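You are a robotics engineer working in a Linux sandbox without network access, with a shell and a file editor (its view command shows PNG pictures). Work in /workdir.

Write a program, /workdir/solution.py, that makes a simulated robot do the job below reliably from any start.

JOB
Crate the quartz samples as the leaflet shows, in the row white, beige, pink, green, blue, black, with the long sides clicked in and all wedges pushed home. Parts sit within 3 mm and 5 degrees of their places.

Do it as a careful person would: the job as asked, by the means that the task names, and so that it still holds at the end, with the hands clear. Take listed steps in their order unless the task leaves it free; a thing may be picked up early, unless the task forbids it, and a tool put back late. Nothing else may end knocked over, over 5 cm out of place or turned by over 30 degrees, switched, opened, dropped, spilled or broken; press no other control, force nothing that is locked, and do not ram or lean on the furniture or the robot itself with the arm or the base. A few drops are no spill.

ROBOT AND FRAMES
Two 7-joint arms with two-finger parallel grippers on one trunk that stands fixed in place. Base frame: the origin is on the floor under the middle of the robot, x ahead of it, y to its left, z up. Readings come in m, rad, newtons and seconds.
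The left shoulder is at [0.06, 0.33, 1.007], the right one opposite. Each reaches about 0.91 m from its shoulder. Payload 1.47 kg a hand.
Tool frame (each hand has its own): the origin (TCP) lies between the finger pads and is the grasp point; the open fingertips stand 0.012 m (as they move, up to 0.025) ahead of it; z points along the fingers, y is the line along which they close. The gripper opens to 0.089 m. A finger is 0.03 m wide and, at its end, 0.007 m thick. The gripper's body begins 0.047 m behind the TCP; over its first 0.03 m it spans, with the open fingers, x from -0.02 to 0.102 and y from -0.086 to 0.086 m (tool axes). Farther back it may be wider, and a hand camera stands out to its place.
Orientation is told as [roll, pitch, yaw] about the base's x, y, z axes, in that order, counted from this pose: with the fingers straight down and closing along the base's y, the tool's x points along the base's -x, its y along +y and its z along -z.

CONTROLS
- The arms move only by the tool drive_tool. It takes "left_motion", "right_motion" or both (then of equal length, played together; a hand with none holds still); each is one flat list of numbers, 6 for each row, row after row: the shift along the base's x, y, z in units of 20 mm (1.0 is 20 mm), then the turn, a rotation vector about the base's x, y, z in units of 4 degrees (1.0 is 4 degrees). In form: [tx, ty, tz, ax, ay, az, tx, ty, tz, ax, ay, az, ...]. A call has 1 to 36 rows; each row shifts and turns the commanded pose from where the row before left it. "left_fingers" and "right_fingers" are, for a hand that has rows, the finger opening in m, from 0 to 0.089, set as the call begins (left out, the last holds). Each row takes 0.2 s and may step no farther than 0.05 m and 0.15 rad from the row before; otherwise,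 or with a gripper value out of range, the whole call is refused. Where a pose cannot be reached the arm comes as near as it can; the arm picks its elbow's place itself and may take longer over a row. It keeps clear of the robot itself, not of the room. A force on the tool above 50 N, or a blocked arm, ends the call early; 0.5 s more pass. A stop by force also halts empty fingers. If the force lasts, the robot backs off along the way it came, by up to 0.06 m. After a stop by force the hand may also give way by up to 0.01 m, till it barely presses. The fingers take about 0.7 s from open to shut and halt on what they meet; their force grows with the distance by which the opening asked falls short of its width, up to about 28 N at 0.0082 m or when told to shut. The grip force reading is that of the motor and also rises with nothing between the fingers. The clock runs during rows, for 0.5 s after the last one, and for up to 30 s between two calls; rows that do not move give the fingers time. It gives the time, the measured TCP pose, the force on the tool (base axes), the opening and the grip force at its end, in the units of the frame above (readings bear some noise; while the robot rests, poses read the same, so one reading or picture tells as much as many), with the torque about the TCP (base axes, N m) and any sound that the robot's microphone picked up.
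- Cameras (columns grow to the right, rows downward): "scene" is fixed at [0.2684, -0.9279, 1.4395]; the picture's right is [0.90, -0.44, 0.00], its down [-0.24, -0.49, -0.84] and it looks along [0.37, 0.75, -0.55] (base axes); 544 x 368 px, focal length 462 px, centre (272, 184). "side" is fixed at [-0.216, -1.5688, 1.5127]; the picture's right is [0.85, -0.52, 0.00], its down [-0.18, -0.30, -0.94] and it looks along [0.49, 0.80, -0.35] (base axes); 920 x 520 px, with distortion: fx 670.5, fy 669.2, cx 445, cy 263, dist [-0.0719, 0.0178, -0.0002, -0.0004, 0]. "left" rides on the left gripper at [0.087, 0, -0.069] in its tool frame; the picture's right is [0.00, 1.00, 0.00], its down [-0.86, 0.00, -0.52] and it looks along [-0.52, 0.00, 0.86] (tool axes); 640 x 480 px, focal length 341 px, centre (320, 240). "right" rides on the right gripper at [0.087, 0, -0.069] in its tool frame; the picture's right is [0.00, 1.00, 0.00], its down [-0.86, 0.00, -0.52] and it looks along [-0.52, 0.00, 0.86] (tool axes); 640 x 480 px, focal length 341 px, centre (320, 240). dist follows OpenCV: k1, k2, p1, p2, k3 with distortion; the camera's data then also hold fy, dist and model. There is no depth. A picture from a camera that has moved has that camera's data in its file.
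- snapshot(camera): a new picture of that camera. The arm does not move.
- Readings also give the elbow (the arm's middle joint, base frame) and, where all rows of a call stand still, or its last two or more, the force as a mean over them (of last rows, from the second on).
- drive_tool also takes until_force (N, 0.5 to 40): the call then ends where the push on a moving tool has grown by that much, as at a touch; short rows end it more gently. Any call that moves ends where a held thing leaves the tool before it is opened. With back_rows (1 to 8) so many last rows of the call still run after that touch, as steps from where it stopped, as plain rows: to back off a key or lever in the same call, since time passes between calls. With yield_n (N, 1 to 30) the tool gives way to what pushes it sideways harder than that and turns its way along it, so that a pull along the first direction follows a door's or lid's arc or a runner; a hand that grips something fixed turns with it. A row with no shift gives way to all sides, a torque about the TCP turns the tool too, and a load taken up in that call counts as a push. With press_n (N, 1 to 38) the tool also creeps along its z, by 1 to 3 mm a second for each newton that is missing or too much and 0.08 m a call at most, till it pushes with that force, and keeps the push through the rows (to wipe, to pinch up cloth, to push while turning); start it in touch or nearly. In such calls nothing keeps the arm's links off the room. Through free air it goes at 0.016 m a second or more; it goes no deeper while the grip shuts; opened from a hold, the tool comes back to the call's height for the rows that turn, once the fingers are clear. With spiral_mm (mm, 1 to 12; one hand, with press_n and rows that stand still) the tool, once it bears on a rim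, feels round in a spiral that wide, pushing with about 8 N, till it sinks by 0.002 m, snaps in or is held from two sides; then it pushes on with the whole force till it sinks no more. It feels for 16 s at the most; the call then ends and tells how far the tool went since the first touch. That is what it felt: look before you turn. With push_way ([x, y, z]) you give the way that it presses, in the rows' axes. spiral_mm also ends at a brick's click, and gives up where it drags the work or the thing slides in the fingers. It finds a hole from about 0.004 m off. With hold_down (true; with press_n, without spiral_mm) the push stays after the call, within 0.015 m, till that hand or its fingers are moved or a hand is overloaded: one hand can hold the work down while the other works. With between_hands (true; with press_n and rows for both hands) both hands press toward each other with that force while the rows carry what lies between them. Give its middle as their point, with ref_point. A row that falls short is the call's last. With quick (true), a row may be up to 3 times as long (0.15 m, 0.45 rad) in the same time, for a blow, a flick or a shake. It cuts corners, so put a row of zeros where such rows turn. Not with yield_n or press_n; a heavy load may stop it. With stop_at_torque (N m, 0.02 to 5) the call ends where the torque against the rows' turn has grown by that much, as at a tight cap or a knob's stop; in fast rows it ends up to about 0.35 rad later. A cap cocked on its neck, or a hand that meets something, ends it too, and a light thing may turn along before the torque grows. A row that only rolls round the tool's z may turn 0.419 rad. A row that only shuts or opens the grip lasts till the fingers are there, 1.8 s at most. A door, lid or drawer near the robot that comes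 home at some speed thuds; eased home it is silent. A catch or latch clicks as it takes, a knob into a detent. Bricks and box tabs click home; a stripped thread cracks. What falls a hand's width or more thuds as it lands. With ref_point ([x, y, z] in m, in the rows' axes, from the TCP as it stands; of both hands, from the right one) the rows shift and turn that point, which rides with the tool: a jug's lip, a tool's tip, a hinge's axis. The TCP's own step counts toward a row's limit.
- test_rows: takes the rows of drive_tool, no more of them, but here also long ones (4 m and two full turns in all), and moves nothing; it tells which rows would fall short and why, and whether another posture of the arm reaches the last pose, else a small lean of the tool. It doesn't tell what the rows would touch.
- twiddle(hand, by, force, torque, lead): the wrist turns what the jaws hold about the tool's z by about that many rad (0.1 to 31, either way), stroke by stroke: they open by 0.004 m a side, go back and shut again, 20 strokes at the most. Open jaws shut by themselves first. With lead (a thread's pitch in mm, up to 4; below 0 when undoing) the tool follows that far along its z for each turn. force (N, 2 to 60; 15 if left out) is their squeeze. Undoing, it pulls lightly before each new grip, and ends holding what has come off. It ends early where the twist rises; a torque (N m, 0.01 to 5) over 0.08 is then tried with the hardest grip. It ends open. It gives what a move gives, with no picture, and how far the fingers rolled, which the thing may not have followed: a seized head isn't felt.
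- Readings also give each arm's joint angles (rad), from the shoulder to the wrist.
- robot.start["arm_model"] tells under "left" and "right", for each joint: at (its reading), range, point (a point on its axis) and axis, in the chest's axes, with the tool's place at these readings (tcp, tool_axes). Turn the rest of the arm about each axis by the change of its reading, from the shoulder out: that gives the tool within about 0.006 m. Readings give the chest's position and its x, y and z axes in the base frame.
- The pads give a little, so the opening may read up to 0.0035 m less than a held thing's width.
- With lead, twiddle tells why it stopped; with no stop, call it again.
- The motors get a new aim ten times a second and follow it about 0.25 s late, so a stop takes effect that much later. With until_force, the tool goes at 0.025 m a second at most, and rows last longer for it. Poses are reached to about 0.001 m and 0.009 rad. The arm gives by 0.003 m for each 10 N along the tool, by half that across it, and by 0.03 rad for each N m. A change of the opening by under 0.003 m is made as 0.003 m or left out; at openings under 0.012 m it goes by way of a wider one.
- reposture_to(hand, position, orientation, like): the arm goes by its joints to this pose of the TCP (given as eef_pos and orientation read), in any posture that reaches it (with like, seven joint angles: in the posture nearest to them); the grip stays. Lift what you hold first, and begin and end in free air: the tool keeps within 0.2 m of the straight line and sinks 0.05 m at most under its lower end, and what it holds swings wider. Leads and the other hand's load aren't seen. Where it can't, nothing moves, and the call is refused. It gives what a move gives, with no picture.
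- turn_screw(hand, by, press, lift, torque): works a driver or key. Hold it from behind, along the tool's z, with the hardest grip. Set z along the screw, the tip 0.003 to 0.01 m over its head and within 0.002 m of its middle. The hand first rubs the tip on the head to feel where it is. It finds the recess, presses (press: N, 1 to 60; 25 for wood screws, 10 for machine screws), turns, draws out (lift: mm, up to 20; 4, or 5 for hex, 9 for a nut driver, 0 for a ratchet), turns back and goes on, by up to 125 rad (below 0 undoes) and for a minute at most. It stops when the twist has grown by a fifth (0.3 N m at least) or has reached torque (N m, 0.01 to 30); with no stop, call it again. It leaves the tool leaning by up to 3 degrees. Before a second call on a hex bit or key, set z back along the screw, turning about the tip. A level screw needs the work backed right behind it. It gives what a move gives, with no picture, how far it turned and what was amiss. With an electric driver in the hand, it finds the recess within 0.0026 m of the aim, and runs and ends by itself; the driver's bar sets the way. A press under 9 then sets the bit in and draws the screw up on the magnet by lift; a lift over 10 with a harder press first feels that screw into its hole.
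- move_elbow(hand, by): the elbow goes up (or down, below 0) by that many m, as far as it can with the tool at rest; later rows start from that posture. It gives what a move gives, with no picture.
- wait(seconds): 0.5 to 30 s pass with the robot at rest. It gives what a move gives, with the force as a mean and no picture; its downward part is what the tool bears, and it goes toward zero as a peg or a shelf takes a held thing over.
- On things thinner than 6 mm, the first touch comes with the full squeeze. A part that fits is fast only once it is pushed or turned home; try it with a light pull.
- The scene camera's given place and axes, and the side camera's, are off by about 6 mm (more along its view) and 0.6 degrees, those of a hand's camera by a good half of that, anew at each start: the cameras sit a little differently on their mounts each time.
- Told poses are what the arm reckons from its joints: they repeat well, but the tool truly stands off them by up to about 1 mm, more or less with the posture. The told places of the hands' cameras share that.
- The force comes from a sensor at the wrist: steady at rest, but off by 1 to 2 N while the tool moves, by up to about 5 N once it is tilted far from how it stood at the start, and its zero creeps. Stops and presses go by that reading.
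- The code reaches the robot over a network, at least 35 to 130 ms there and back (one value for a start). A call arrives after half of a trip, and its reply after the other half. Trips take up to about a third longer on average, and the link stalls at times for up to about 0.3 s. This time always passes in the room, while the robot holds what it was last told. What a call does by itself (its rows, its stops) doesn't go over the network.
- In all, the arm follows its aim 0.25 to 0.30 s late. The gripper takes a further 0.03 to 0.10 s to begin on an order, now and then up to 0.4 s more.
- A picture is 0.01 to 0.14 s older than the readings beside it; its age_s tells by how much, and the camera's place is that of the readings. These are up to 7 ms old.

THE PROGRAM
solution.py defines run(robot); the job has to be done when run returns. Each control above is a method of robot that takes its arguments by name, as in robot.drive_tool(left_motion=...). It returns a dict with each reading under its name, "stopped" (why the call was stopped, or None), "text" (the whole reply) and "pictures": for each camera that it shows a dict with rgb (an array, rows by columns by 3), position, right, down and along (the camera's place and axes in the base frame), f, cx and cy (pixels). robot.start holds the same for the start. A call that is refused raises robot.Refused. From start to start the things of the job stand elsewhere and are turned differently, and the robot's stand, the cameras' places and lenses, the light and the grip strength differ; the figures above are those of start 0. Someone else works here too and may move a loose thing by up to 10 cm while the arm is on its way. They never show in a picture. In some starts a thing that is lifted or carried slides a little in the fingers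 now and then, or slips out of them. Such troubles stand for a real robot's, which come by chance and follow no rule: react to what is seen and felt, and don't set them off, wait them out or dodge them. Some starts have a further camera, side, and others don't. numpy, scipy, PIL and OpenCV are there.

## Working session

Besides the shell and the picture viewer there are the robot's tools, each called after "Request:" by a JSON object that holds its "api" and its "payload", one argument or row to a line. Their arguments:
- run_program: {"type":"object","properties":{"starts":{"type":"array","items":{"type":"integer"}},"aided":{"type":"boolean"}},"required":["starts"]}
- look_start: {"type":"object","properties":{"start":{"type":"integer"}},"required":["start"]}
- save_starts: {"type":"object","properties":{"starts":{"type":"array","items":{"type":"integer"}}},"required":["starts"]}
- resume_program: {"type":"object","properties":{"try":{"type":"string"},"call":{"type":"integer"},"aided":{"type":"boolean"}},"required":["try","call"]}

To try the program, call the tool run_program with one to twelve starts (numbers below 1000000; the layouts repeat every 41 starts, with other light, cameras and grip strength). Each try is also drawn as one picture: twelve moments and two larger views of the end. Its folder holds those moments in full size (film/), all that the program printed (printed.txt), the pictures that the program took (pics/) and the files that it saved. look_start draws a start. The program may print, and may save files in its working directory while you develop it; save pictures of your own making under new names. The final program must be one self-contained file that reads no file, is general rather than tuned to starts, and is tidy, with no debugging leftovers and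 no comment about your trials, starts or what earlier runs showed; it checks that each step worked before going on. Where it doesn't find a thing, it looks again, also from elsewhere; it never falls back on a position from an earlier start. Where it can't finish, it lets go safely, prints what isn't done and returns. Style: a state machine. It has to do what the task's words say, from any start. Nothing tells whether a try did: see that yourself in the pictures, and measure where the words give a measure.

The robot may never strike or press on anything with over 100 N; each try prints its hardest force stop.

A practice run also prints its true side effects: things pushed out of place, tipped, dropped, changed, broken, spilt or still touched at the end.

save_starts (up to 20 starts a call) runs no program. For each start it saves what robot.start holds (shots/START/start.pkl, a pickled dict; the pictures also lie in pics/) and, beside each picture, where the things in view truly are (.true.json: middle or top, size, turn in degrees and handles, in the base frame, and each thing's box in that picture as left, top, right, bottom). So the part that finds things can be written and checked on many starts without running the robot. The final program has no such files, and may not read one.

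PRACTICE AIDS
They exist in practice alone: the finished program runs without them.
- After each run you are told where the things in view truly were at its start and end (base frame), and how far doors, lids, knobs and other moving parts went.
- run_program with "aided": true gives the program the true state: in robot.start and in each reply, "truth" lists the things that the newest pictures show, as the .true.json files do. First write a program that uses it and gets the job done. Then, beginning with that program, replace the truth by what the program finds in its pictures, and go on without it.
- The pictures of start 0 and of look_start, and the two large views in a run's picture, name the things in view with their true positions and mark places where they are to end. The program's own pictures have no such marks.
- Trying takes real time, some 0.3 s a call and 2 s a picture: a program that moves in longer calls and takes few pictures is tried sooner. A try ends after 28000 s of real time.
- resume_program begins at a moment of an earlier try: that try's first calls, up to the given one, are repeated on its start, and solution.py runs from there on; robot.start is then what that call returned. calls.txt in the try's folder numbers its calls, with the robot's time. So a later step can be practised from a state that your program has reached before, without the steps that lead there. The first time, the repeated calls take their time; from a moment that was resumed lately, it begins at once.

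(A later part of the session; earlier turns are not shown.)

```bash
cd /workdir; wc -l src/*.py; cat src/a_geom.py src/b_model.py
```

```text
  146 src/a_geom.py
  258 src/b_model.py
  309 src/c_vision.py
  226 src/d_arm.py
  249 src/e_scene.py
  208 src/f_plan.py
  380 src/h_job.py
   90 src/y_dev.py
   24 src/z_exp1.py
   69 src/z_exp2.py
    2 src/z_run.py
 1961 total
"""Crate six quartz samples as the leaflet shows.

The leaflet's order is: two combs, six samples, two long sides, two ends, two
battens, the lid, four wedges.  Every part is found by fitting its edges to the
hand cameras' pictures, taken by a grasp that the arm can reach at both ends of
the trip, checked in the hand, felt into its seat and checked there.

Poses are 4 x 4 matrices in metres; the tables of shapes and places are in mm.
"""
import functools
import itertools
import math
from dataclasses import dataclass, replace

import cv2
import numpy as np
from scipy.optimize import least_squares, linear_sum_assignment
from scipy.spatial.transform import Rotation

MM = 0.001
DEG = np.pi / 180
UP = np.array([0.0, 0.0, 1.0])


# --------------------------------------------------------------------------
# Poses and boxes
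# --------------------------------------------------------------------------

def frame(position=(0, 0, 0), rotvec=(0, 0, 0)):
    pose = np.eye(4)
    pose[:3, :3] = cv2.Rodrigues(np.array(rotvec, float))[0]
    pose[:3, 3] = position
    return pose


def spot(x, y, z, yaw=0):
    """An upright pose from millimetres and degrees."""
    return frame(np.array([x, y, z]) * MM, (0, 0, yaw * DEG))


def inverse(pose):
    out = np.eye(4)
    out[:3, :3] = pose[:3, :3].T
    out[:3, 3] = -pose[:3, :3].T @ pose[:3, 3]
    return out


def apply(pose, points):
    return np.asarray(points) @ pose[:3, :3].T + pose[:3, 3]


def shifted(pose, shift):
    out = pose.copy()
    out[:3, 3] += shift
    return out


def turned_about(point, rotvec):
    return frame(point, rotvec) @ frame(-np.asarray(point))


def unit(vector):
    return vector / np.maximum(np.linalg.norm(vector, axis=-1, keepdims=True), 1e-12)


def rotvec_of(matrix):
    return Rotation.from_matrix(matrix[:3, :3]).as_rotvec()


def step_between(start, end):
    """Shift and rotation vector, in the base's axes, that take start to end."""
    return end[:3, 3] - start[:3, 3], rotvec_of(end[:3, :3] @ start[:3, :3].T)


def offset_from(reference, pose):
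    """Shift and rotation vector of a pose in the axes of a reference pose."""
    relative = inverse(reference) @ pose
    return np.r_[relative[:3, 3], rotvec_of(relative)]


def yaw_of(pose):
    return np.arctan2(pose[1, 0], pose[0, 0])


class Boxes:
    """A set of oriented boxes."""

    def __init__(self, centres, axes, halves):
        self.centres, self.axes, self.halves = centres, axes, halves

    @classmethod
    def of(cls, spans):
        """From rows of x0, x1, y0, y1, z0, z1 in mm."""
        spans = np.array(spans, float).reshape(-1, 3, 2) * MM
        return cls(spans.mean(2), np.tile(np.eye(3), (len(spans), 1, 1)), np.abs(np.diff(spans)[..., 0]) / 2)

    @classmethod
    def joined(cls, sets):
        sets = [cls.of([])] + list(sets)
        return cls(*(np.concatenate([getattr(s, name) for s in sets]) for name in ("centres", "axes", "halves")))

    def at(self, pose):
        return Boxes(apply(pose, self.centres), pose[:3, :3] @ self.axes, self.halves)

    def grown(self, margin):
        return Boxes(self.centres, self.axes, self.halves + margin)

    def extents(self):
        return np.einsum("nij,nj->ni", np.abs(self.axes), self.halves)

    def clearance(self, other, enough=0.03):
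        """The least gap to another set by separating axes; below zero they overlap."""
        apart = np.abs(self.centres[:, None] - other.centres) - self.extents()[:, None] - other.extents()
        i, j = np.nonzero(apart.max(2) < enough)
        if not len(i):
            return enough
        mine, theirs = self.axes[i].transpose(0, 2, 1), other.axes[j].transpose(0, 2, 1)
        crossed = np.cross(mine[:, :, None], theirs[:, None]).reshape(-1, 9, 3)
        ways = np.concatenate([mine, theirs, unit(crossed)], 1)
        gaps = np.abs(ways @ (self.centres[i] - other.centres[j])[..., None])
        gaps -= np.abs(ways @ self.axes[i]) @ self.halves[i][..., None]
        gaps -= np.abs(ways @ other.axes[j]) @ other.halves[j][..., None]
        gaps[np.abs(ways).sum(2) < 0.5] = -1
        return min(enough, gaps.max(1).min())

    def hide(self, eye, points, spare=1.5 * MM):
        """Which points lie behind a box as seen from the eye."""
        rays = points - eye
        lengths = np.linalg.norm(rays, axis=1)
        rays = rays / lengths[:, None]
        hidden = np.zeros(len(points), bool)
        if not len(points):
            return hidden
        towards = self.centres - eye
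        along = rays @ towards.T
        near = (towards ** 2).sum(1) - along ** 2 < (self.halves ** 2).sum(1)
        i, j = np.nonzero(near)
        origin = np.einsum("nij,ni->nj", self.axes[j], -towards[j])
        way = np.einsum("nij,ni->nj", self.axes[j], rays[i])
        way[np.abs(way) < 1e-9] = 1e-9
        first, second = (-self.halves[j] - origin) / way, (self.halves[j] - origin) / way
        enter, leave = np.minimum(first, second).max(1), np.maximum(first, second).min(1)
        hidden[i[(enter < leave) & (leave > 0) & (enter < lengths[i] - spare)]] = True
        return hidden


# --------------------------------------------------------------------------
# The kit.  A part's x runs along it, y through its thickness, z up from its foot.
# --------------------------------------------------------------------------

class Shape:
    """Points along a part's edges and on its faces, for vision, and boxes that fill it."""

    def __init__(self, edges, spans):
        rows = []
        for start, end, normals in edges:
            count = max(2, round(1.3 * np.sqrt(np.linalg.norm(end - start))))
            for share in (np.arange(count) + 0.8) / (count + 0.6):
                rows.append([(start + share * (end - start)) * MM, unit(end - start), *normals])
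        rows = np.array(rows)
        self.points, self.tangents, self.normals = rows[:, 0], rows[:, 1], rows[:, 2:]
        self.boxes = Boxes.of(spans)
        self.low = (self.boxes.centres - self.boxes.halves).min(0)
        self.high = (self.boxes.centres + self.boxes.halves).max(0)
        self.middle = (self.low + self.high) / 2
        self.corners = np.array(list(itertools.product(*zip(self.low, self.high))))
        spots = np.array([np.roll((side, u, v), axis) for axis in range(3) for side in (-1, 1)
                          for u in (-0.55, 0, 0.55) for v in (-0.55, 0, 0.55)])
        self.skin = self.boxes.centres[:, None] + spots * self.boxes.halves[:, None]


class Assembly(Shape):
    """Several shapes, each at its pose, as one."""

    def __init__(self, members):
        self.points = np.concatenate([apply(pose, shape.points) for shape, pose in members])
        self.tangents = np.concatenate([shape.tangents @ pose[:3, :3].T for shape, pose in members])
        self.normals = np.concatenate([shape.normals @ pose[:3, :3].T for shape, pose in members])
        self.boxes = Boxes.joined(shape.boxes.at(pose) for shape, pose in members)
        self.middle = self.points.mean(0)


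def prism(loop, low, high, axes="xzy", hole=False):
    """Edges of an outline drawn in the first two axes and raised along the third."""
    loop = np.array(loop, float)
    area = np.sum(loop[:, 0] * np.roll(loop[:, 1], -1) - loop[:, 1] * np.roll(loop[:, 0], -1))
    if (area < 0) != hole:
        loop = loop[::-1]
    basis = np.eye(3)[["xyz".index(name) for name in axes]]
    corners = loop @ basis[:2]
    runs = np.roll(loop, -1, 0) - loop
    walls = unit(np.c_[runs[:, 1], -runs[:, 0]]) @ basis[:2]
    edges = []
    for k, corner in enumerate(corners):
        after = corners[(k + 1) % len(corners)]
        if np.linalg.norm(after - corner) > 4:
            edges.append((corner + low * basis[2], after + low * basis[2], (walls[k], -basis[2])))
            edges.append((corner + high * basis[2], after + high * basis[2], (walls[k], basis[2])))
        if high - low > 4:
            edges.append((corner + low * basis[2], corner + high * basis[2], (walls[k], walls[k - 1])))
    return edges


def oblong(u, v, width, height):
    return [(u + a * width / 2, v + b * height / 2) for a, b in ((-1, -1), (1, -1), (1, 1), (-1, 1))]


def mirrored(half):
    return half + [(-u, v) for u, v in reversed(half)]


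def notch(middle, width, floor, mouth, bevel):
    """A bevelled cut in an outline, in order of falling x."""
    right, left, brim = middle + width / 2, middle - width / 2, mouth + np.sign(floor - mouth) * bevel
    return [(right + bevel, mouth), (right, brim), (right, floor), (left, floor), (left, brim), (left - bevel, mouth)]


def block(x0, x1, y0, y1, z0, z1):
    return prism([(x0, y0), (x1, y0), (x1, y1), (x0, y1)], z0, z1, "xyz")


def plate(spans, half=4.5):
    """Boxes for both halves of a plate, from x0, x1, z0, z1 of one half."""
    return [(side * x0, side * x1, -half, half, z0, z1) for x0, x1, z0, z1 in spans
            for side in ((1,) if x0 == -x1 else (1, -1))]


def comb_shape():
    half = [(25, 0), (25, 11), (98, 11), (98, 41)]
    for middle in (82.5, 49.5, 16.5):
        half += notch(middle, 13.2, 19, 41, 1.5)
    spans = [(-25, 25, 0, 11), (-98, 98, 11, 19), (-9.9, 9.9, 19, 41), (23.1, 42.9, 19, 41),
             (56.1, 75.9, 19, 41), (89.1, 98, 19, 41)]
    return Shape(prism(mirrored(half), -4.5, 4.5), plate(spans))


def side_shape():
    half = [(45, 0), (45, 11), (125, 11), (125, 115), *notch(104.5, 10, 63, 115, 2),
            (73, 115), (73, 142), (69, 146), (41, 146), (37, 142), (37, 115)]
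    edges = prism(mirrored(half), -4.5, 4.5)
    for x in (-55, 55):
        edges += prism(oblong(x, 128.8, 14.8, 11.6), -4.5, 4.5, hole=True)
    spans = [(-45, 45, 0, 11), (-125, 125, 11, 63), (-99.5, 99.5, 63, 115), (109.5, 125, 63, 115),
             (37, 73, 115, 123), (37, 47.6, 123, 134.6), (62.4, 73, 123, 134.6), (37, 73, 134.6, 146)]
    return Shape(edges, plate(spans))


def end_shape():
    half = [*notch(53.5, 10, 52, 0, 1.5)[::-1], (74, 0), (74, 104), *notch(26, 13.2, 94, 104, 1.5)]
    spans = [(-48.5, 48.5, 0, 52), (58.5, 74, 0, 52), (-74, 74, 52, 94), (-19.4, 19.4, 94, 104), (32.6, 74, 94, 104)]
    return Shape(prism(mirrored(half), -4.5, 4.5), plate(spans))


def solid_shape(*spans):
    return Shape([edge for span in spans for edge in block(*span)], spans)


def lid_shape():
    handle = (-88, 88, -8.5, 8.5, 9, 27)
    edges = block(-122, 122, -82, 82, 0, 9) + block(*handle)
    for x, y in itertools.product((-55, 55), (-53.5, 53.5)):
        edges += prism(oblong(x, y, 37.6, 10.6), 0, 9, "xyz", hole=True)
    spans = [handle, (-122, 122, -48.2, 48.2, 0, 9)]
    for side in (-1, 1):
        spans.append((-122, 122, side * 58.8, side * 82, 0, 9))
        spans += [(x0, x1, side * 48.2, side * 58.8, 0, 9) for x0, x1 in ((-122, -73.8), (-36.2, 36.2), (73.8, 122))]
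    return Shape(edges, spans)


def wedge_shape():
    head = (-11, 11, -9, 9, 0, 20)
    tongue = prism([(11, -6.5), (29, -6.5), (41, -4), (41, 4), (29, 6.5), (11, 6.5)], 0, 9.5, "xyz")
    for start, end, _ in tongue:
        for corner in (start, end):
            if corner[0] > 40:
                corner[2] = min(corner[2], 6.5)
    return Shape(block(*head) + tongue, [head, (11, 29, -6.5, 6.5, 0, 9.5), (29, 41, -5, 5, 0, 7.5)])


def base_shape():
    edges = prism(oblong(0, 0, 160, 270), 0, 0, "xyz")
    for x, length in ((-53.5, 91), (-26, 51), (26, 51), (53.5, 91)):
        edges += prism(oblong(x, 0, 10, length), 0, 0, "xyz", hole=True)
    return Shape([edge for edge in edges if edge[2][1][2] > 0], [(-80, 80, -135, 135, -36, 0)])


def leaflet_shape():
    """The leaflet as if it lay flat, from the middle of its lower edge."""
    edges = prism(oblong(148.5, 0, 297, 420), 0, 0, "xyz")
    return Shape([edge for edge in edges if edge[2][1][2] > 0], [(-12, 297, -210, 210, -6, 0)])


@dataclass(eq=False)
class Kind:
    """What the hand needs to know about one kind of part (mm and degrees)."""
    name: str
    shape: Shape
    thickness: float       # between the fingers
    holds: list            # place along the part, top and floor of the fingers' hold, and its cost
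    tilt: float            # of the hand about the closing line, at the most
    leans: tuple           # by which the fingers may tip the part as they shut
    sunk_in: float         # travel from meeting its seat to sitting in it
    rests: tuple           # turns that lay it on each face that it can rest on, the likeliest first

    def resting_poses(self):
        poses = [frame(rotvec=np.array(turn) * DEG) for turn in self.rests]
        return [shifted(pose, -apply(pose, self.shape.corners)[:, 2].min() * UP) for pose in poses]


def holds(top, floors, places, cost=0.0):
    return [(side * along, top, floor, cost + 0.4 * k + 0.3 * n) for k, floor in enumerate(floors)
            for n, along in enumerate(places) for side in ({1, -1} if along else {1})]


UPRIGHT, FLAT, UPSIDE_DOWN = (0, 0, 0), (90, 0, 0), (180, 0, 0)
COMB = Kind("comb", comb_shape(), 9, holds(41, (21, 25), (0,)) + holds(41, (21,), (33,), 1.5), 48, (0,), 11, (FLAT,))
SAMPLE = Kind("sample", solid_shape((-45, 45, -6, 6, 0, 80)), 12, holds(80, (52, 60), (0, 10, 20)), 48,
              (0, 2, -2, 3.5, -3.5), 22, (FLAT, UPRIGHT))
SIDE = Kind("long side", side_shape(), 9, holds(115, (100.5,), (0, 10)) + holds(140, (104, 112), (55,), 2), 48,
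            (0,), 11, (FLAT,))
END = Kind("end", end_shape(), 9, holds(104, (80, 89.5), (0,)), 48, (0,), 104, (FLAT, UPRIGHT))
BATTEN = Kind("batten", solid_shape((-113, 113, -6, 6, 5, 15), (-98, 98, -5, 5, 0, 5)), 12,
              holds(15, (2.5,), (0, 20, 32)), 32, (0,), 15, (UPRIGHT, FLAT, UPSIDE_DOWN))
LID = Kind("lid", lid_shape(), 17, holds(27, (11,), (0, 12)), 48, (0,), 31, (UPRIGHT,))
WEDGE = Kind("wedge", wedge_shape(), 18, [(x, 20, floor, cost + (floor > 2)) for x, cost in ((-7, 0), (-10, 0.5), (-13, 1.5)) for floor in (2, 8)], 32, (0,), 30,
             (UPRIGHT, FLAT, (-90, 0, 0), UPSIDE_DOWN, (0, -90, 0)))
KIT = {COMB: 2, SAMPLE: 6, SIDE: 2, END: 2, LID: 1, BATTEN: 2, WEDGE: 4}

# Holds that serve to bring a part nearer: x, y, top, floor, heading of the closing line, width, cost.
FETCHING_HOLDS = {
    BATTEN: [(x, 0, 15, floor, 0, 12, (x / 70) ** 2 + (floor > 2)) for x in (0, -40, 40, -75, 75, -100, 100) for floor in (1.5, 7)],
    LID: [(x, 0, 27, 10.5, 0, 17, (x / 25) ** 2) for x in (0, -25, 25)],
    WEDGE: [(0, 0, 20, 1.5, 0, 18, 0), (-6, 0, 20, 1.5, 0, 18, 0.5), (-12, 0, 20, 1.5, 0, 18, 2), (0, 0, 20, 7.5, 0, 18, 0.5),
            (22, 0, 9.5, 1.5, 0, 13, 1), (32, 0, 9.5, 1.5, 0, 13, 2.5), (0, 0, 20, 11, 90, 22, 0.7), (15, 0, 6.5, 1.5, 90, 52, 1.5)]}
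BASE = base_shape()
LEAFLET = leaflet_shape()
LEAFLET_LEAN = frame((0, 0, 13 * MM), (0, -58 * DEG, 0))

# The samples in the order of their row, each with its colour as a share of the base's.
ROW = {"white": (0.77, 0.78, 0.87), "beige": (0.64, 0.56, 0.50), "pink": (0.69, 0.54, 0.59),
       "green": (0.39, 0.46, 0.45), "blue": (0.38, 0.44, 0.58), "black": (0.34, 0.35, 0.40)}

BASE_REGION = (0.3, 0.95, -0.4, 0.4, 0.776)    # x0, x1, y0, y1 and the height of its top, in the base frame

# Places are given from the middle of the base's top, x away from the robot.
BENCH_Z = -36
STAND_Z = -30
COMB_STANDS = [spot(x, 0, STAND_Z, 90) for x in (-131, -175)]
SAMPLE_STANDS = [spot(x, -215, STAND_Z, 90) for x in range(-150, 101, 50)]
SIDE_STANDS = [spot(-25, y, STAND_Z) for y in (355, 400)]
END_STANDS = [spot(x, 310, STAND_Z) for x in (63, -113)]
STANDS_OF = {COMB: COMB_STANDS, SAMPLE: SAMPLE_STANDS, SIDE: SIDE_STANDS, END: END_STANDS}
BENCH = Boxes.of([(-400, 600, -900, 900, BENCH_Z - 40, BENCH_Z), (400, 600, -900, 900, BENCH_Z, 600)])
UNSURVEYED = Boxes.of([(-300, 600, -900, 900, BENCH_Z, 130), (210, 600, -600, 160, 130, 250)])


def stand_boxes():
    sets = [Boxes.of([(x0, x1, y0, y1, BENCH_Z, STAND_Z) for x0, x1, y0, y1 in
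                      ((-193, -113, -60, 60), (-170, 120, -242, -188), (-190, 140, 292, 418))])]
    for stands, (x0, x1), gap, height in ((COMB_STANDS, (9, 25), 5.3, 17), (SAMPLE_STANDS, (0, 27), 6.8, 20),
                                          (SIDE_STANDS, (23, 39), 5.3, 21), (END_STANDS, (34, 50), 5.3, 21)):
        posts = Boxes.of([(a * x0, a * x1, b * gap, b * (gap + 8), 0, height) for a in (-1, 1) for b in (-1, 1)])
        sets += [posts.at(stand) for stand in stands]
    return Boxes.joined(sets)


STANDS = stand_boxes()


# --------------------------------------------------------------------------
# The hand and the arm
# --------------------------------------------------------------------------

HAND_DOWN = np.diag([-1.0, 1.0, -1.0])
WIDE_OPEN = 0.089
EASY_POSTURE = np.array([-25, 5, 0, 95, 0, 90, 0]) * DEG
WRIST_BEHIND, WRIST_ASIDE = 0.247, 0.076
FULL_STRETCH, FULL_ROLL = 0.636, 152 * DEG
CAMERA_IN_TOOL = frame((0.087, 0, -0.069), (0, -31.25 * DEG, 0)) @ frame(rotvec=(0, 0, np.pi / 2))


def tip_ahead(width):
    """How far the fingertips stand ahead of the TCP at an opening."""
    return np.interp(width, (0, 0.02, 0.035, 0.05, 0.07, 0.089), (0.0242, 0.0245, 0.0238, 0.0222, 0.018, 0.012))


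def finger_boxes(width):
    w, tip = width / MM / 2, tip_ahead(width) / MM
    spans = [(-15, 15, w, w + 7, tip - 41, tip - 3), (-12, 12, w, w + 7, tip - 3, tip),
             (-8, 8, w + 7, w + 13, tip - 41, tip - 7), (-15, 15, w + 2, w + 19, -48, tip - 38),
             (-9, 9, w + 19, w + 33, -60, tip - 50), (-9, 9, w + 33, min(w + 49, 86), -68, tip - 60)]
    return Boxes.of([(x0, x1, s * y0, s * y1, z0, z1) for x0, x1, y0, y1, z0, z1 in spans for s in (-1, 1)])


HAND_BODY = Boxes.of([(-23, 33, -52, 52, -85, -46), (-37, 37, -52, 52, -150, -85), (-56, -25, -17, 17, -118, -79),
                      (-40, 40, -52, 52, -285, -150)])
HAND_CAMERA = Boxes.of([(71, 111, -14, 14, -98, -60), (33, 75, -6, 6, -126, -86)])


@functools.lru_cache(64)
def hand_boxes(width):
    return Boxes.joined([finger_boxes(width), HAND_BODY, HAND_CAMERA])
```

```bash
cd /workdir; cat src/h_job.py
```

```text
# --------------------------------------------------------------------------
# Moving about and looking
# --------------------------------------------------------------------------

class Trouble(Exception):
    """A step did not work."""


class Worker:
    """Both arms, their cameras, and the scene that they move in."""

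    def __init__(self, robot):
        self.robot = robot
        self.arms = [Arm(robot, "left"), Arm(robot, "right")]
        self.scene = None

    def other(self, arm):
        return self.arms[self.arms[0] is arm]

    def picture(self, arm, data):
        blinds = [finger_boxes(arm.width).grown(2 * MM).at(arm.pose), self.other(arm).boxes()]
        return Picture(data, arm, Boxes.joined(blinds))

    def look(self, arm):
        return self.picture(arm, self.robot.snapshot(camera=arm.name)["pictures"][arm.name])

    def obstacles(self, arm):
        return Boxes.joined([self.scene.obstacles(arm.held), self.other(arm).boxes().grown(0.02)])

    def route(self, arm, goal, fingers=None, rounds=400):
        hand = [hand_boxes(round(width, 3)) for width in {arm.width, arm.width if fingers is None else fingers}]
        if arm.held:
            hand.append(arm.held.kind.shape.boxes.at(inverse(arm.grasp)))
        return Router(arm, Boxes.joined(hand), self.obstacles(arm), arm.pose, goal).find(rounds)

    def travel(self, arm, goal, fingers=None):
        arm.raise_elbow()
        poses = self.route(arm, goal, fingers)
        if poses is None:
            raise Trouble("there is no free way")
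        if not arm.follow(poses, fingers=fingers):
            raise Trouble(f"stopped on the way: {arm.stopped}")
        if not arm.is_at(goal, 6 * MM):
            raise Trouble("the arm fell short")

    def park(self, arm):
        if not arm.is_at(arm.parking, 0.03):
            self.travel(arm, arm.parking)
        if arm.is_twisted():
            arm.reposture(arm.parking)

    def take_turn(self, arm):
        """Get the other arm out of the way, and this one into a good posture."""
        self.park(self.other(arm))
        if arm.is_twisted():
            self.park(arm)

    def views(self, arm, target, distances):
        """Free tool poses from which the arm's camera sees a target, the steepest and easiest first."""
        obstacles, solids = self.obstacles(arm), self.scene.solids().grown(-2 * MM)
        views = [view for view in viewpoints(arm, target, distances)
                 if arm.boxes(view, hand_boxes(WIDE_OPEN)).clearance(obstacles) > 0.012]
        return sorted(views, key=lambda view: slope_of_view(view, target) + 0.3 * abs(arm.roll(view))
                      + solids.hide((view @ CAMERA_IN_TOOL)[:3, 3], target[None], 0.02)[0])

    def look_at(self, target, distances, count=1, arm=None):
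        """Pictures of a target from as different sides as the nearer arm can manage."""
        arm = arm or min(self.arms, key=lambda arm: np.linalg.norm(arm.shoulder - target))
        self.take_turn(arm)
        views = self.views(arm, target, distances)
        views = views[:1] + [view for view in views[1:] if slope_of_view(view, target) < 42 * DEG]
        chosen = views[:1]
        for _ in range(min(count, len(views)) - 1):
            chosen.append(max(views, key=lambda view: min(np.linalg.norm(view[:3, :3] - c[:3, :3]) for c in chosen)))
        pictures = []
        for view in sorted(chosen, key=lambda view: arm.roll(view) * np.sign(-arm.roll(arm.pose))):
            self.travel(arm, view, WIDE_OPEN)
            pictures.append(self.look(arm))
        return pictures

    def follow_crate(self, pictures):
        """Bring the crate's pose up to date, as far as the pictures show it."""
        fit = self.scene.fit_crate(pictures)
        self.debug("crate", pictures, None, self.scene.crate, fit)  # DEV
        if fit.share > 0.5 and fit.count > 25:
            self.scene.move_crate(fit.pose)

    def refit(self, part, pictures, slack, spans=(10, 6, 4, 2.5, 1.5, 1.5), pivot=None):
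        fit = fit_edges(part.kind.shape, part.pose, pictures, self.scene.solids(part), slack, spans, pivot)
        self.debug("part", pictures, part, part.pose, fit)  # DEV
        return fit

    def debug(self, *args):  # DEV
        pass  # DEV


# --------------------------------------------------------------------------
# The job, as a state machine: each state does its step and returns the next state
# --------------------------------------------------------------------------

SURVEY = [((-70, 160), (140, 130), (120, 430), (-70, 450)), ((-70, -140), (150, -130), (20, -430))]
WHOLE_BENCH = (0, 0, 0.34, 0.64)
TRIES = 6                  # for each seat


class Job(Worker):
    def __init__(self, robot):
        super().__init__(robot)
        self.seats = leaflet_steps()
        self.plan = None
        self.pictures = []
        self.lost = None
        self.troubles = self.surveys = 0

    def run(self, state=None):
        state = state or self.get_ready
        while state:
            try:
                state = state()
            except (Trouble, self.robot.Refused) as trouble:
                print(f"Trouble in {state.__name__}: {trouble}")
                self.troubles += 1
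                state = self.recover if self.troubles < 4 else None
        undone = [str(seat) for seat in self.seats if not seat.part]
        print("Not done: " + ", ".join(undone) if undone else "The samples are crated.")

    # ---- getting to know the bench

    def get_ready(self):
        station = find_base([self.picture(arm, self.robot.start["pictures"][arm.name]) for arm in self.arms])
        for arm in self.arms:
            arm.reposture(arm.parking)
        self.scene = Scene(station, station, [])
        return self.calibrate

    def calibrate(self):
        """Find how each camera sits on its mount, and make both arms agree on where the base is."""
        scene, stations = self.scene, []
        for arm, spots in zip(self.arms, SURVEY):
            pictures = self.look_at(scene.at(0, 0, 0), (0.23, 0.29), 5, arm)
            stations.append(calibrate(arm, pictures, scene.station, Boxes.of([])))
            if stations[-1] is None:
                raise Trouble("the base doesn't show well enough")
            scene.station = scene.crate = stations[0]
            arm.shift_readings(stations[0][:3, 3] - stations[-1][:3, 3])
            for x, y in spots:
                pictures += self.look_at(scene.at(x, y, BENCH_Z), (0.36, 0.42), 1, arm)
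            self.pictures += pictures
        return self.survey

    def survey(self):
        scene, pictures = self.scene, self.pictures
        scene.leaflet = find_leaflet(pictures, scene.station)
        find_missing(scene, pictures, scene.region(*WHOLE_BENCH), KIT)
        scene.surveyed, self.pictures = True, []
        return self.clear_the_way

    def clear_the_way(self):
        """Bring nearer now what would be out of reach, or hemmed in, once the crate stands."""
        for kind in FETCHING_HOLDS:
            later = self.scene.foreseen(self.seats, kind)
            seats = [seat for seat in self.seats if seat.kind is kind]
            parts = [part for part in self.scene.parts if part.kind is kind]
            plans = [plan for plan in match_up(later, self.arms, parts, seats) if plan.cost < AWKWARD]
            parts = [part for part in parts if all(plan.part is not part for plan in plans)]
            for part, seat in zip(parts, [seat for seat in seats if all(plan.seat is not seat for plan in plans)]):
                self.plan = not part.fetched and plan_fetching(self.scene, later, self.arms, part, seat)
                if self.plan:
                    return self.approach
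        return self.choose

    # ---- one part after the other

    def choose(self):
        """Plan the leaflet's next step."""
        waiting = [seat for seat in self.seats if not seat.part]
        if not waiting:
            return self.inspect
        seats = [seat for seat in waiting if (seat.kind, seat.colour) == (waiting[0].kind, waiting[0].colour)]
        parts = [part for part in self.scene.parts if not part.seated and seats[0].takes(part)]
        if not parts:
            return self.search
        plans = match_up(self.scene, self.arms, parts, seats)
        if plans:
            self.plan = plans[0]
            return self.approach
        for part in parts:
            self.plan = plan_fetching(self.scene, self.scene, self.arms, part, seats[0])
            if self.plan:
                return self.approach
        raise Trouble(f"no way to bring the {seats[0]} to its place")

    def approach(self):
        """Bring the hand close to the part, and see exactly where it is."""
        plan = self.plan
        arm, part = plan.arm, plan.part
        self.take_turn(arm)
        self.travel(arm, shifted(plan.pick, plan.run_up), plan.opening)
        slack = (4, 2, 0.7, 0.5, 0, 2) if part.sunk else slack_on_floor(part.pose, 4, 4)
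        fit = self.refit(part, [self.look(arm)], slack)
        if fit.share < 0.4 and fit.count > 12:
            return self.lose(part)
        part.pose = fit.pose
        return self.grip

    def grip(self):
        plan = self.plan
        arm, part, pick = plan.arm, plan.part, plan.pick
        start = shifted(pick, plan.run_up)
        arm.follow([start, shifted(pick, 0.03 * unit(plan.run_up))], pace=0.015)
        if not arm.follow([pick], pace=0.005, until_force=4):
            arm.follow([start], pace=0.01)
            raise Trouble(f"the fingers met something on their way to the {part.kind.name}")
        arm.rest(3, fingers=0)
        if not -4 * MM < arm.width - plan.grip.width < max(2 * MM, plan.grip.span - plan.grip.width):
            arm.rest(3, fingers=plan.opening)
            arm.follow([start], pace=0.01)
            raise Trouble(f"the fingers didn't shut on the {part.kind.name}")
        miss = offset_from(pick, arm.pose)
        arm.held, arm.grasp = part, plan.grip.pose @ frame(miss[:3] * (1, 0, 1), miss[3:] * (0, 1, 0))
        lift = lift_of(part, plan.grip)
        part.sunk, part.seated = 0, False
        if not arm.nudge(lift, pace=0.008):
            raise Trouble(f"stopped while lifting: {arm.stopped}")
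        return self.carry

    def carry(self):
        """Bring the part before its place, and see how it sits in the hand and where the crate is."""
        plan = self.plan
        arm, part = plan.arm, plan.part
        self.travel(arm, shifted(plan.goal, plan.entry) @ arm.grasp)
        if not plan.seat:
            return self.put_down
        pictures = [self.look(arm)]
        part.pose = arm.pose @ inverse(arm.grasp)
        fit = self.refit(part, pictures, (4, 0.7, 4, 0.5, 4, 0.5), pivot=arm.grasp[:3, 3])
        if fit.share > 0.4:
            part.pose, arm.grasp = fit.pose, inverse(fit.pose) @ arm.pose
        before = self.scene.crate
        self.follow_crate(pictures)
        plan.goal = self.scene.crate @ inverse(before) @ plan.goal
        return self.push_in if part.kind is WEDGE else self.lower

    def put_down(self):
        plan = self.plan
        plan.arm.nudge(-plan.entry - 2 * MM * UP, pace=0.004, until_force=3)
        plan.part.fetched = True
        self.let_go(plan.arm, plan.grip.span + 0.01)
        fit = self.refit(plan.part, [self.look(plan.arm)], slack_on_floor(plan.part.pose, 8, 15))
        plan.part.pose = fit.pose
        return self.choose if self.seats[0].part else self.clear_the_way

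    def height(self):
        """How far the held part stands above its seat."""
        arm = self.plan.arm
        print("   at", np.round(offset_from(self.plan.goal, arm.pose @ inverse(arm.grasp)) / np.repeat([MM, DEG], 3), 1))  # DEV
        return (arm.pose @ inverse(arm.grasp))[2, 3] - self.plan.goal[2, 3]

    def lower(self):
        """Lower the part into its seat, feeling round for the opening where it bears on a rim."""
        plan = self.plan
        arm, kind = plan.arm, plan.part.kind
        enough = (3.5 if kind is SIDE else 2) * MM
        arm.follow([shifted(plan.goal, plan.entry - 4 * MM * UP) @ arm.grasp], pace=0.01)
        spirals = [3, 3, 5]
        while spirals:
            height = self.height()
            arm.nudge(-(height + 3 * MM) * UP, pace=0.005, until_force=5)
            if self.height() > max(enough, height - MM):
                arm.rest(2, press_n=9, spiral_mm=spirals.pop(0), push_way=[0, 0, -1])
            self.check_hold(arm)
            if self.height() <= enough:
                return self.click_in if kind is SIDE else self.release
        raise Trouble(f"the {plan.seat} doesn't go in")

    def click_in(self):
        arm = self.plan.arm
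        for force in (16, 24, 31, 38):
            arm.rest(6, press_n=force, yield_n=2, push_way=[0, 0, -1])
            self.height()
            if "snap" in arm.text:
                arm.rest(4, press_n=2, yield_n=2, push_way=[0, 0, -1])
                self.height()
                return self.release
        raise Trouble(f"the {self.plan.seat} doesn't click in")

    def push_in(self):
        plan = self.plan
        arm, inward = plan.arm, plan.goal[:3, 0]
        arm.follow([shifted(plan.goal, -(WEDGE.sunk_in + 3) * MM * inward + 2.5 * MM * UP) @ arm.grasp], pace=0.01)
        self.height()
        arm.follow([shifted(plan.goal, -18 * MM * inward + 1 * MM * UP) @ arm.grasp], pace=0.003, until_force=6)
        self.height()
        arm.follow([shifted(plan.goal, 2 * MM * inward + 0.7 * MM * UP) @ arm.grasp], pace=0.002, until_force=6)
        self.height()
        for force in (8, 14, 20):
            arm.rest(5, press_n=force, push_way=inward.tolist())
            self.height()
        arm.rest(4, press_n=1, push_way=inward.tolist())
        self.height()
        return self.release

    def let_go(self, arm, opening):
        """Open the fingers and back away from the part."""
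        part = arm.held
        part.pose, arm.held = arm.pose @ inverse(arm.grasp), None
        arm.rest(3, fingers=opening)
        way = way_out(arm, arm.pose, opening, self.scene.obstacles(part))[0]
        arm.nudge(0.03 * UP if way is None else way, pace=0.012)

    def release(self):
        """Let the part go, and check that it sits in its place."""
        plan = self.plan
        arm, part, seat = plan.arm, plan.part, plan.seat
        self.let_go(arm, plan.grip.width + 0.006)
        part.pose, part.seated, seat.part = plan.goal, True, part
        pictures = [self.look(arm)]
        self.follow_crate(pictures)
        self.refit(part, pictures, (3, 2, 3, 2, 1, 2), (8, 5, 3, 2, 1.5, 1.5))
        return self.choose

    # ---- when things go wrong

    def check_hold(self, arm):
        if arm.width < self.plan.grip.width - 4 * MM:
            raise Trouble(f"the {arm.held.kind.name} has left the fingers")

    def lose(self, part):
        self.scene.parts.remove(part)
        self.lost = part
        return self.search

    def search(self):
        """Look for a part: round where it was last seen, then all over the bench."""
        scene, lost, self.lost = self.scene, self.lost, None
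        if lost:
            x, y, _ = apply(inverse(scene.station), lost.middle) / MM
            pictures = self.look_at(scene.at(x, y, BENCH_Z), (0.3, 0.36), 3)
            region, kinds = scene.region(x, y, 0.2, 0.2), [lost.kind]
        else:
            self.surveys += 1
            if self.surveys > 3:
                return None
            pictures = [picture for arm, spots in zip(self.arms, SURVEY) for x, y in spots
                        for picture in self.look_at(scene.at(x, y, BENCH_Z), (0.36, 0.42), self.surveys, arm)]
            region, kinds = scene.region(*WHOLE_BENCH), KIT
        self.follow_crate(pictures)
        forget_moved(scene, pictures)
        find_missing(scene, pictures, region, kinds)
        return self.choose if self.seats[0].part else self.clear_the_way

    def recover(self):
        """Get the hand free, and take up the step again from what it still holds."""
        plan = self.plan
        if not plan:
            return None
        arm, part = plan.arm, plan.part
        if not arm.held:
            return self.choose
        part.pose = arm.pose @ inverse(arm.grasp)
        if arm.width > plan.grip.width - 4 * MM:
            if np.linalg.norm((part.pose - plan.goal)[:3, 3]) < np.linalg.norm(plan.entry):
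                arm.follow([shifted(part.pose, plan.goal[:3, 3] + plan.entry - part.pose[:3, 3]) @ arm.grasp], pace=0.008)
            return self.carry
        arm.held = None
        arm.nudge(0.04 * UP, pace=0.012)
        return self.lose(part)

    def inspect(self):
        pictures = self.look_at(self.scene.at(0, 0, 113), (0.25, 0.3), 3)
        self.follow_crate(pictures)
        for seat in self.seats[-5:]:
            self.refit(seat.part, pictures, (3, 2, 3, 2, 1, 2), (8, 5, 3, 2, 1.5, 1.5))
        for arm in self.arms:
            self.park(arm)


def run(robot):
    Job(robot).run()
```

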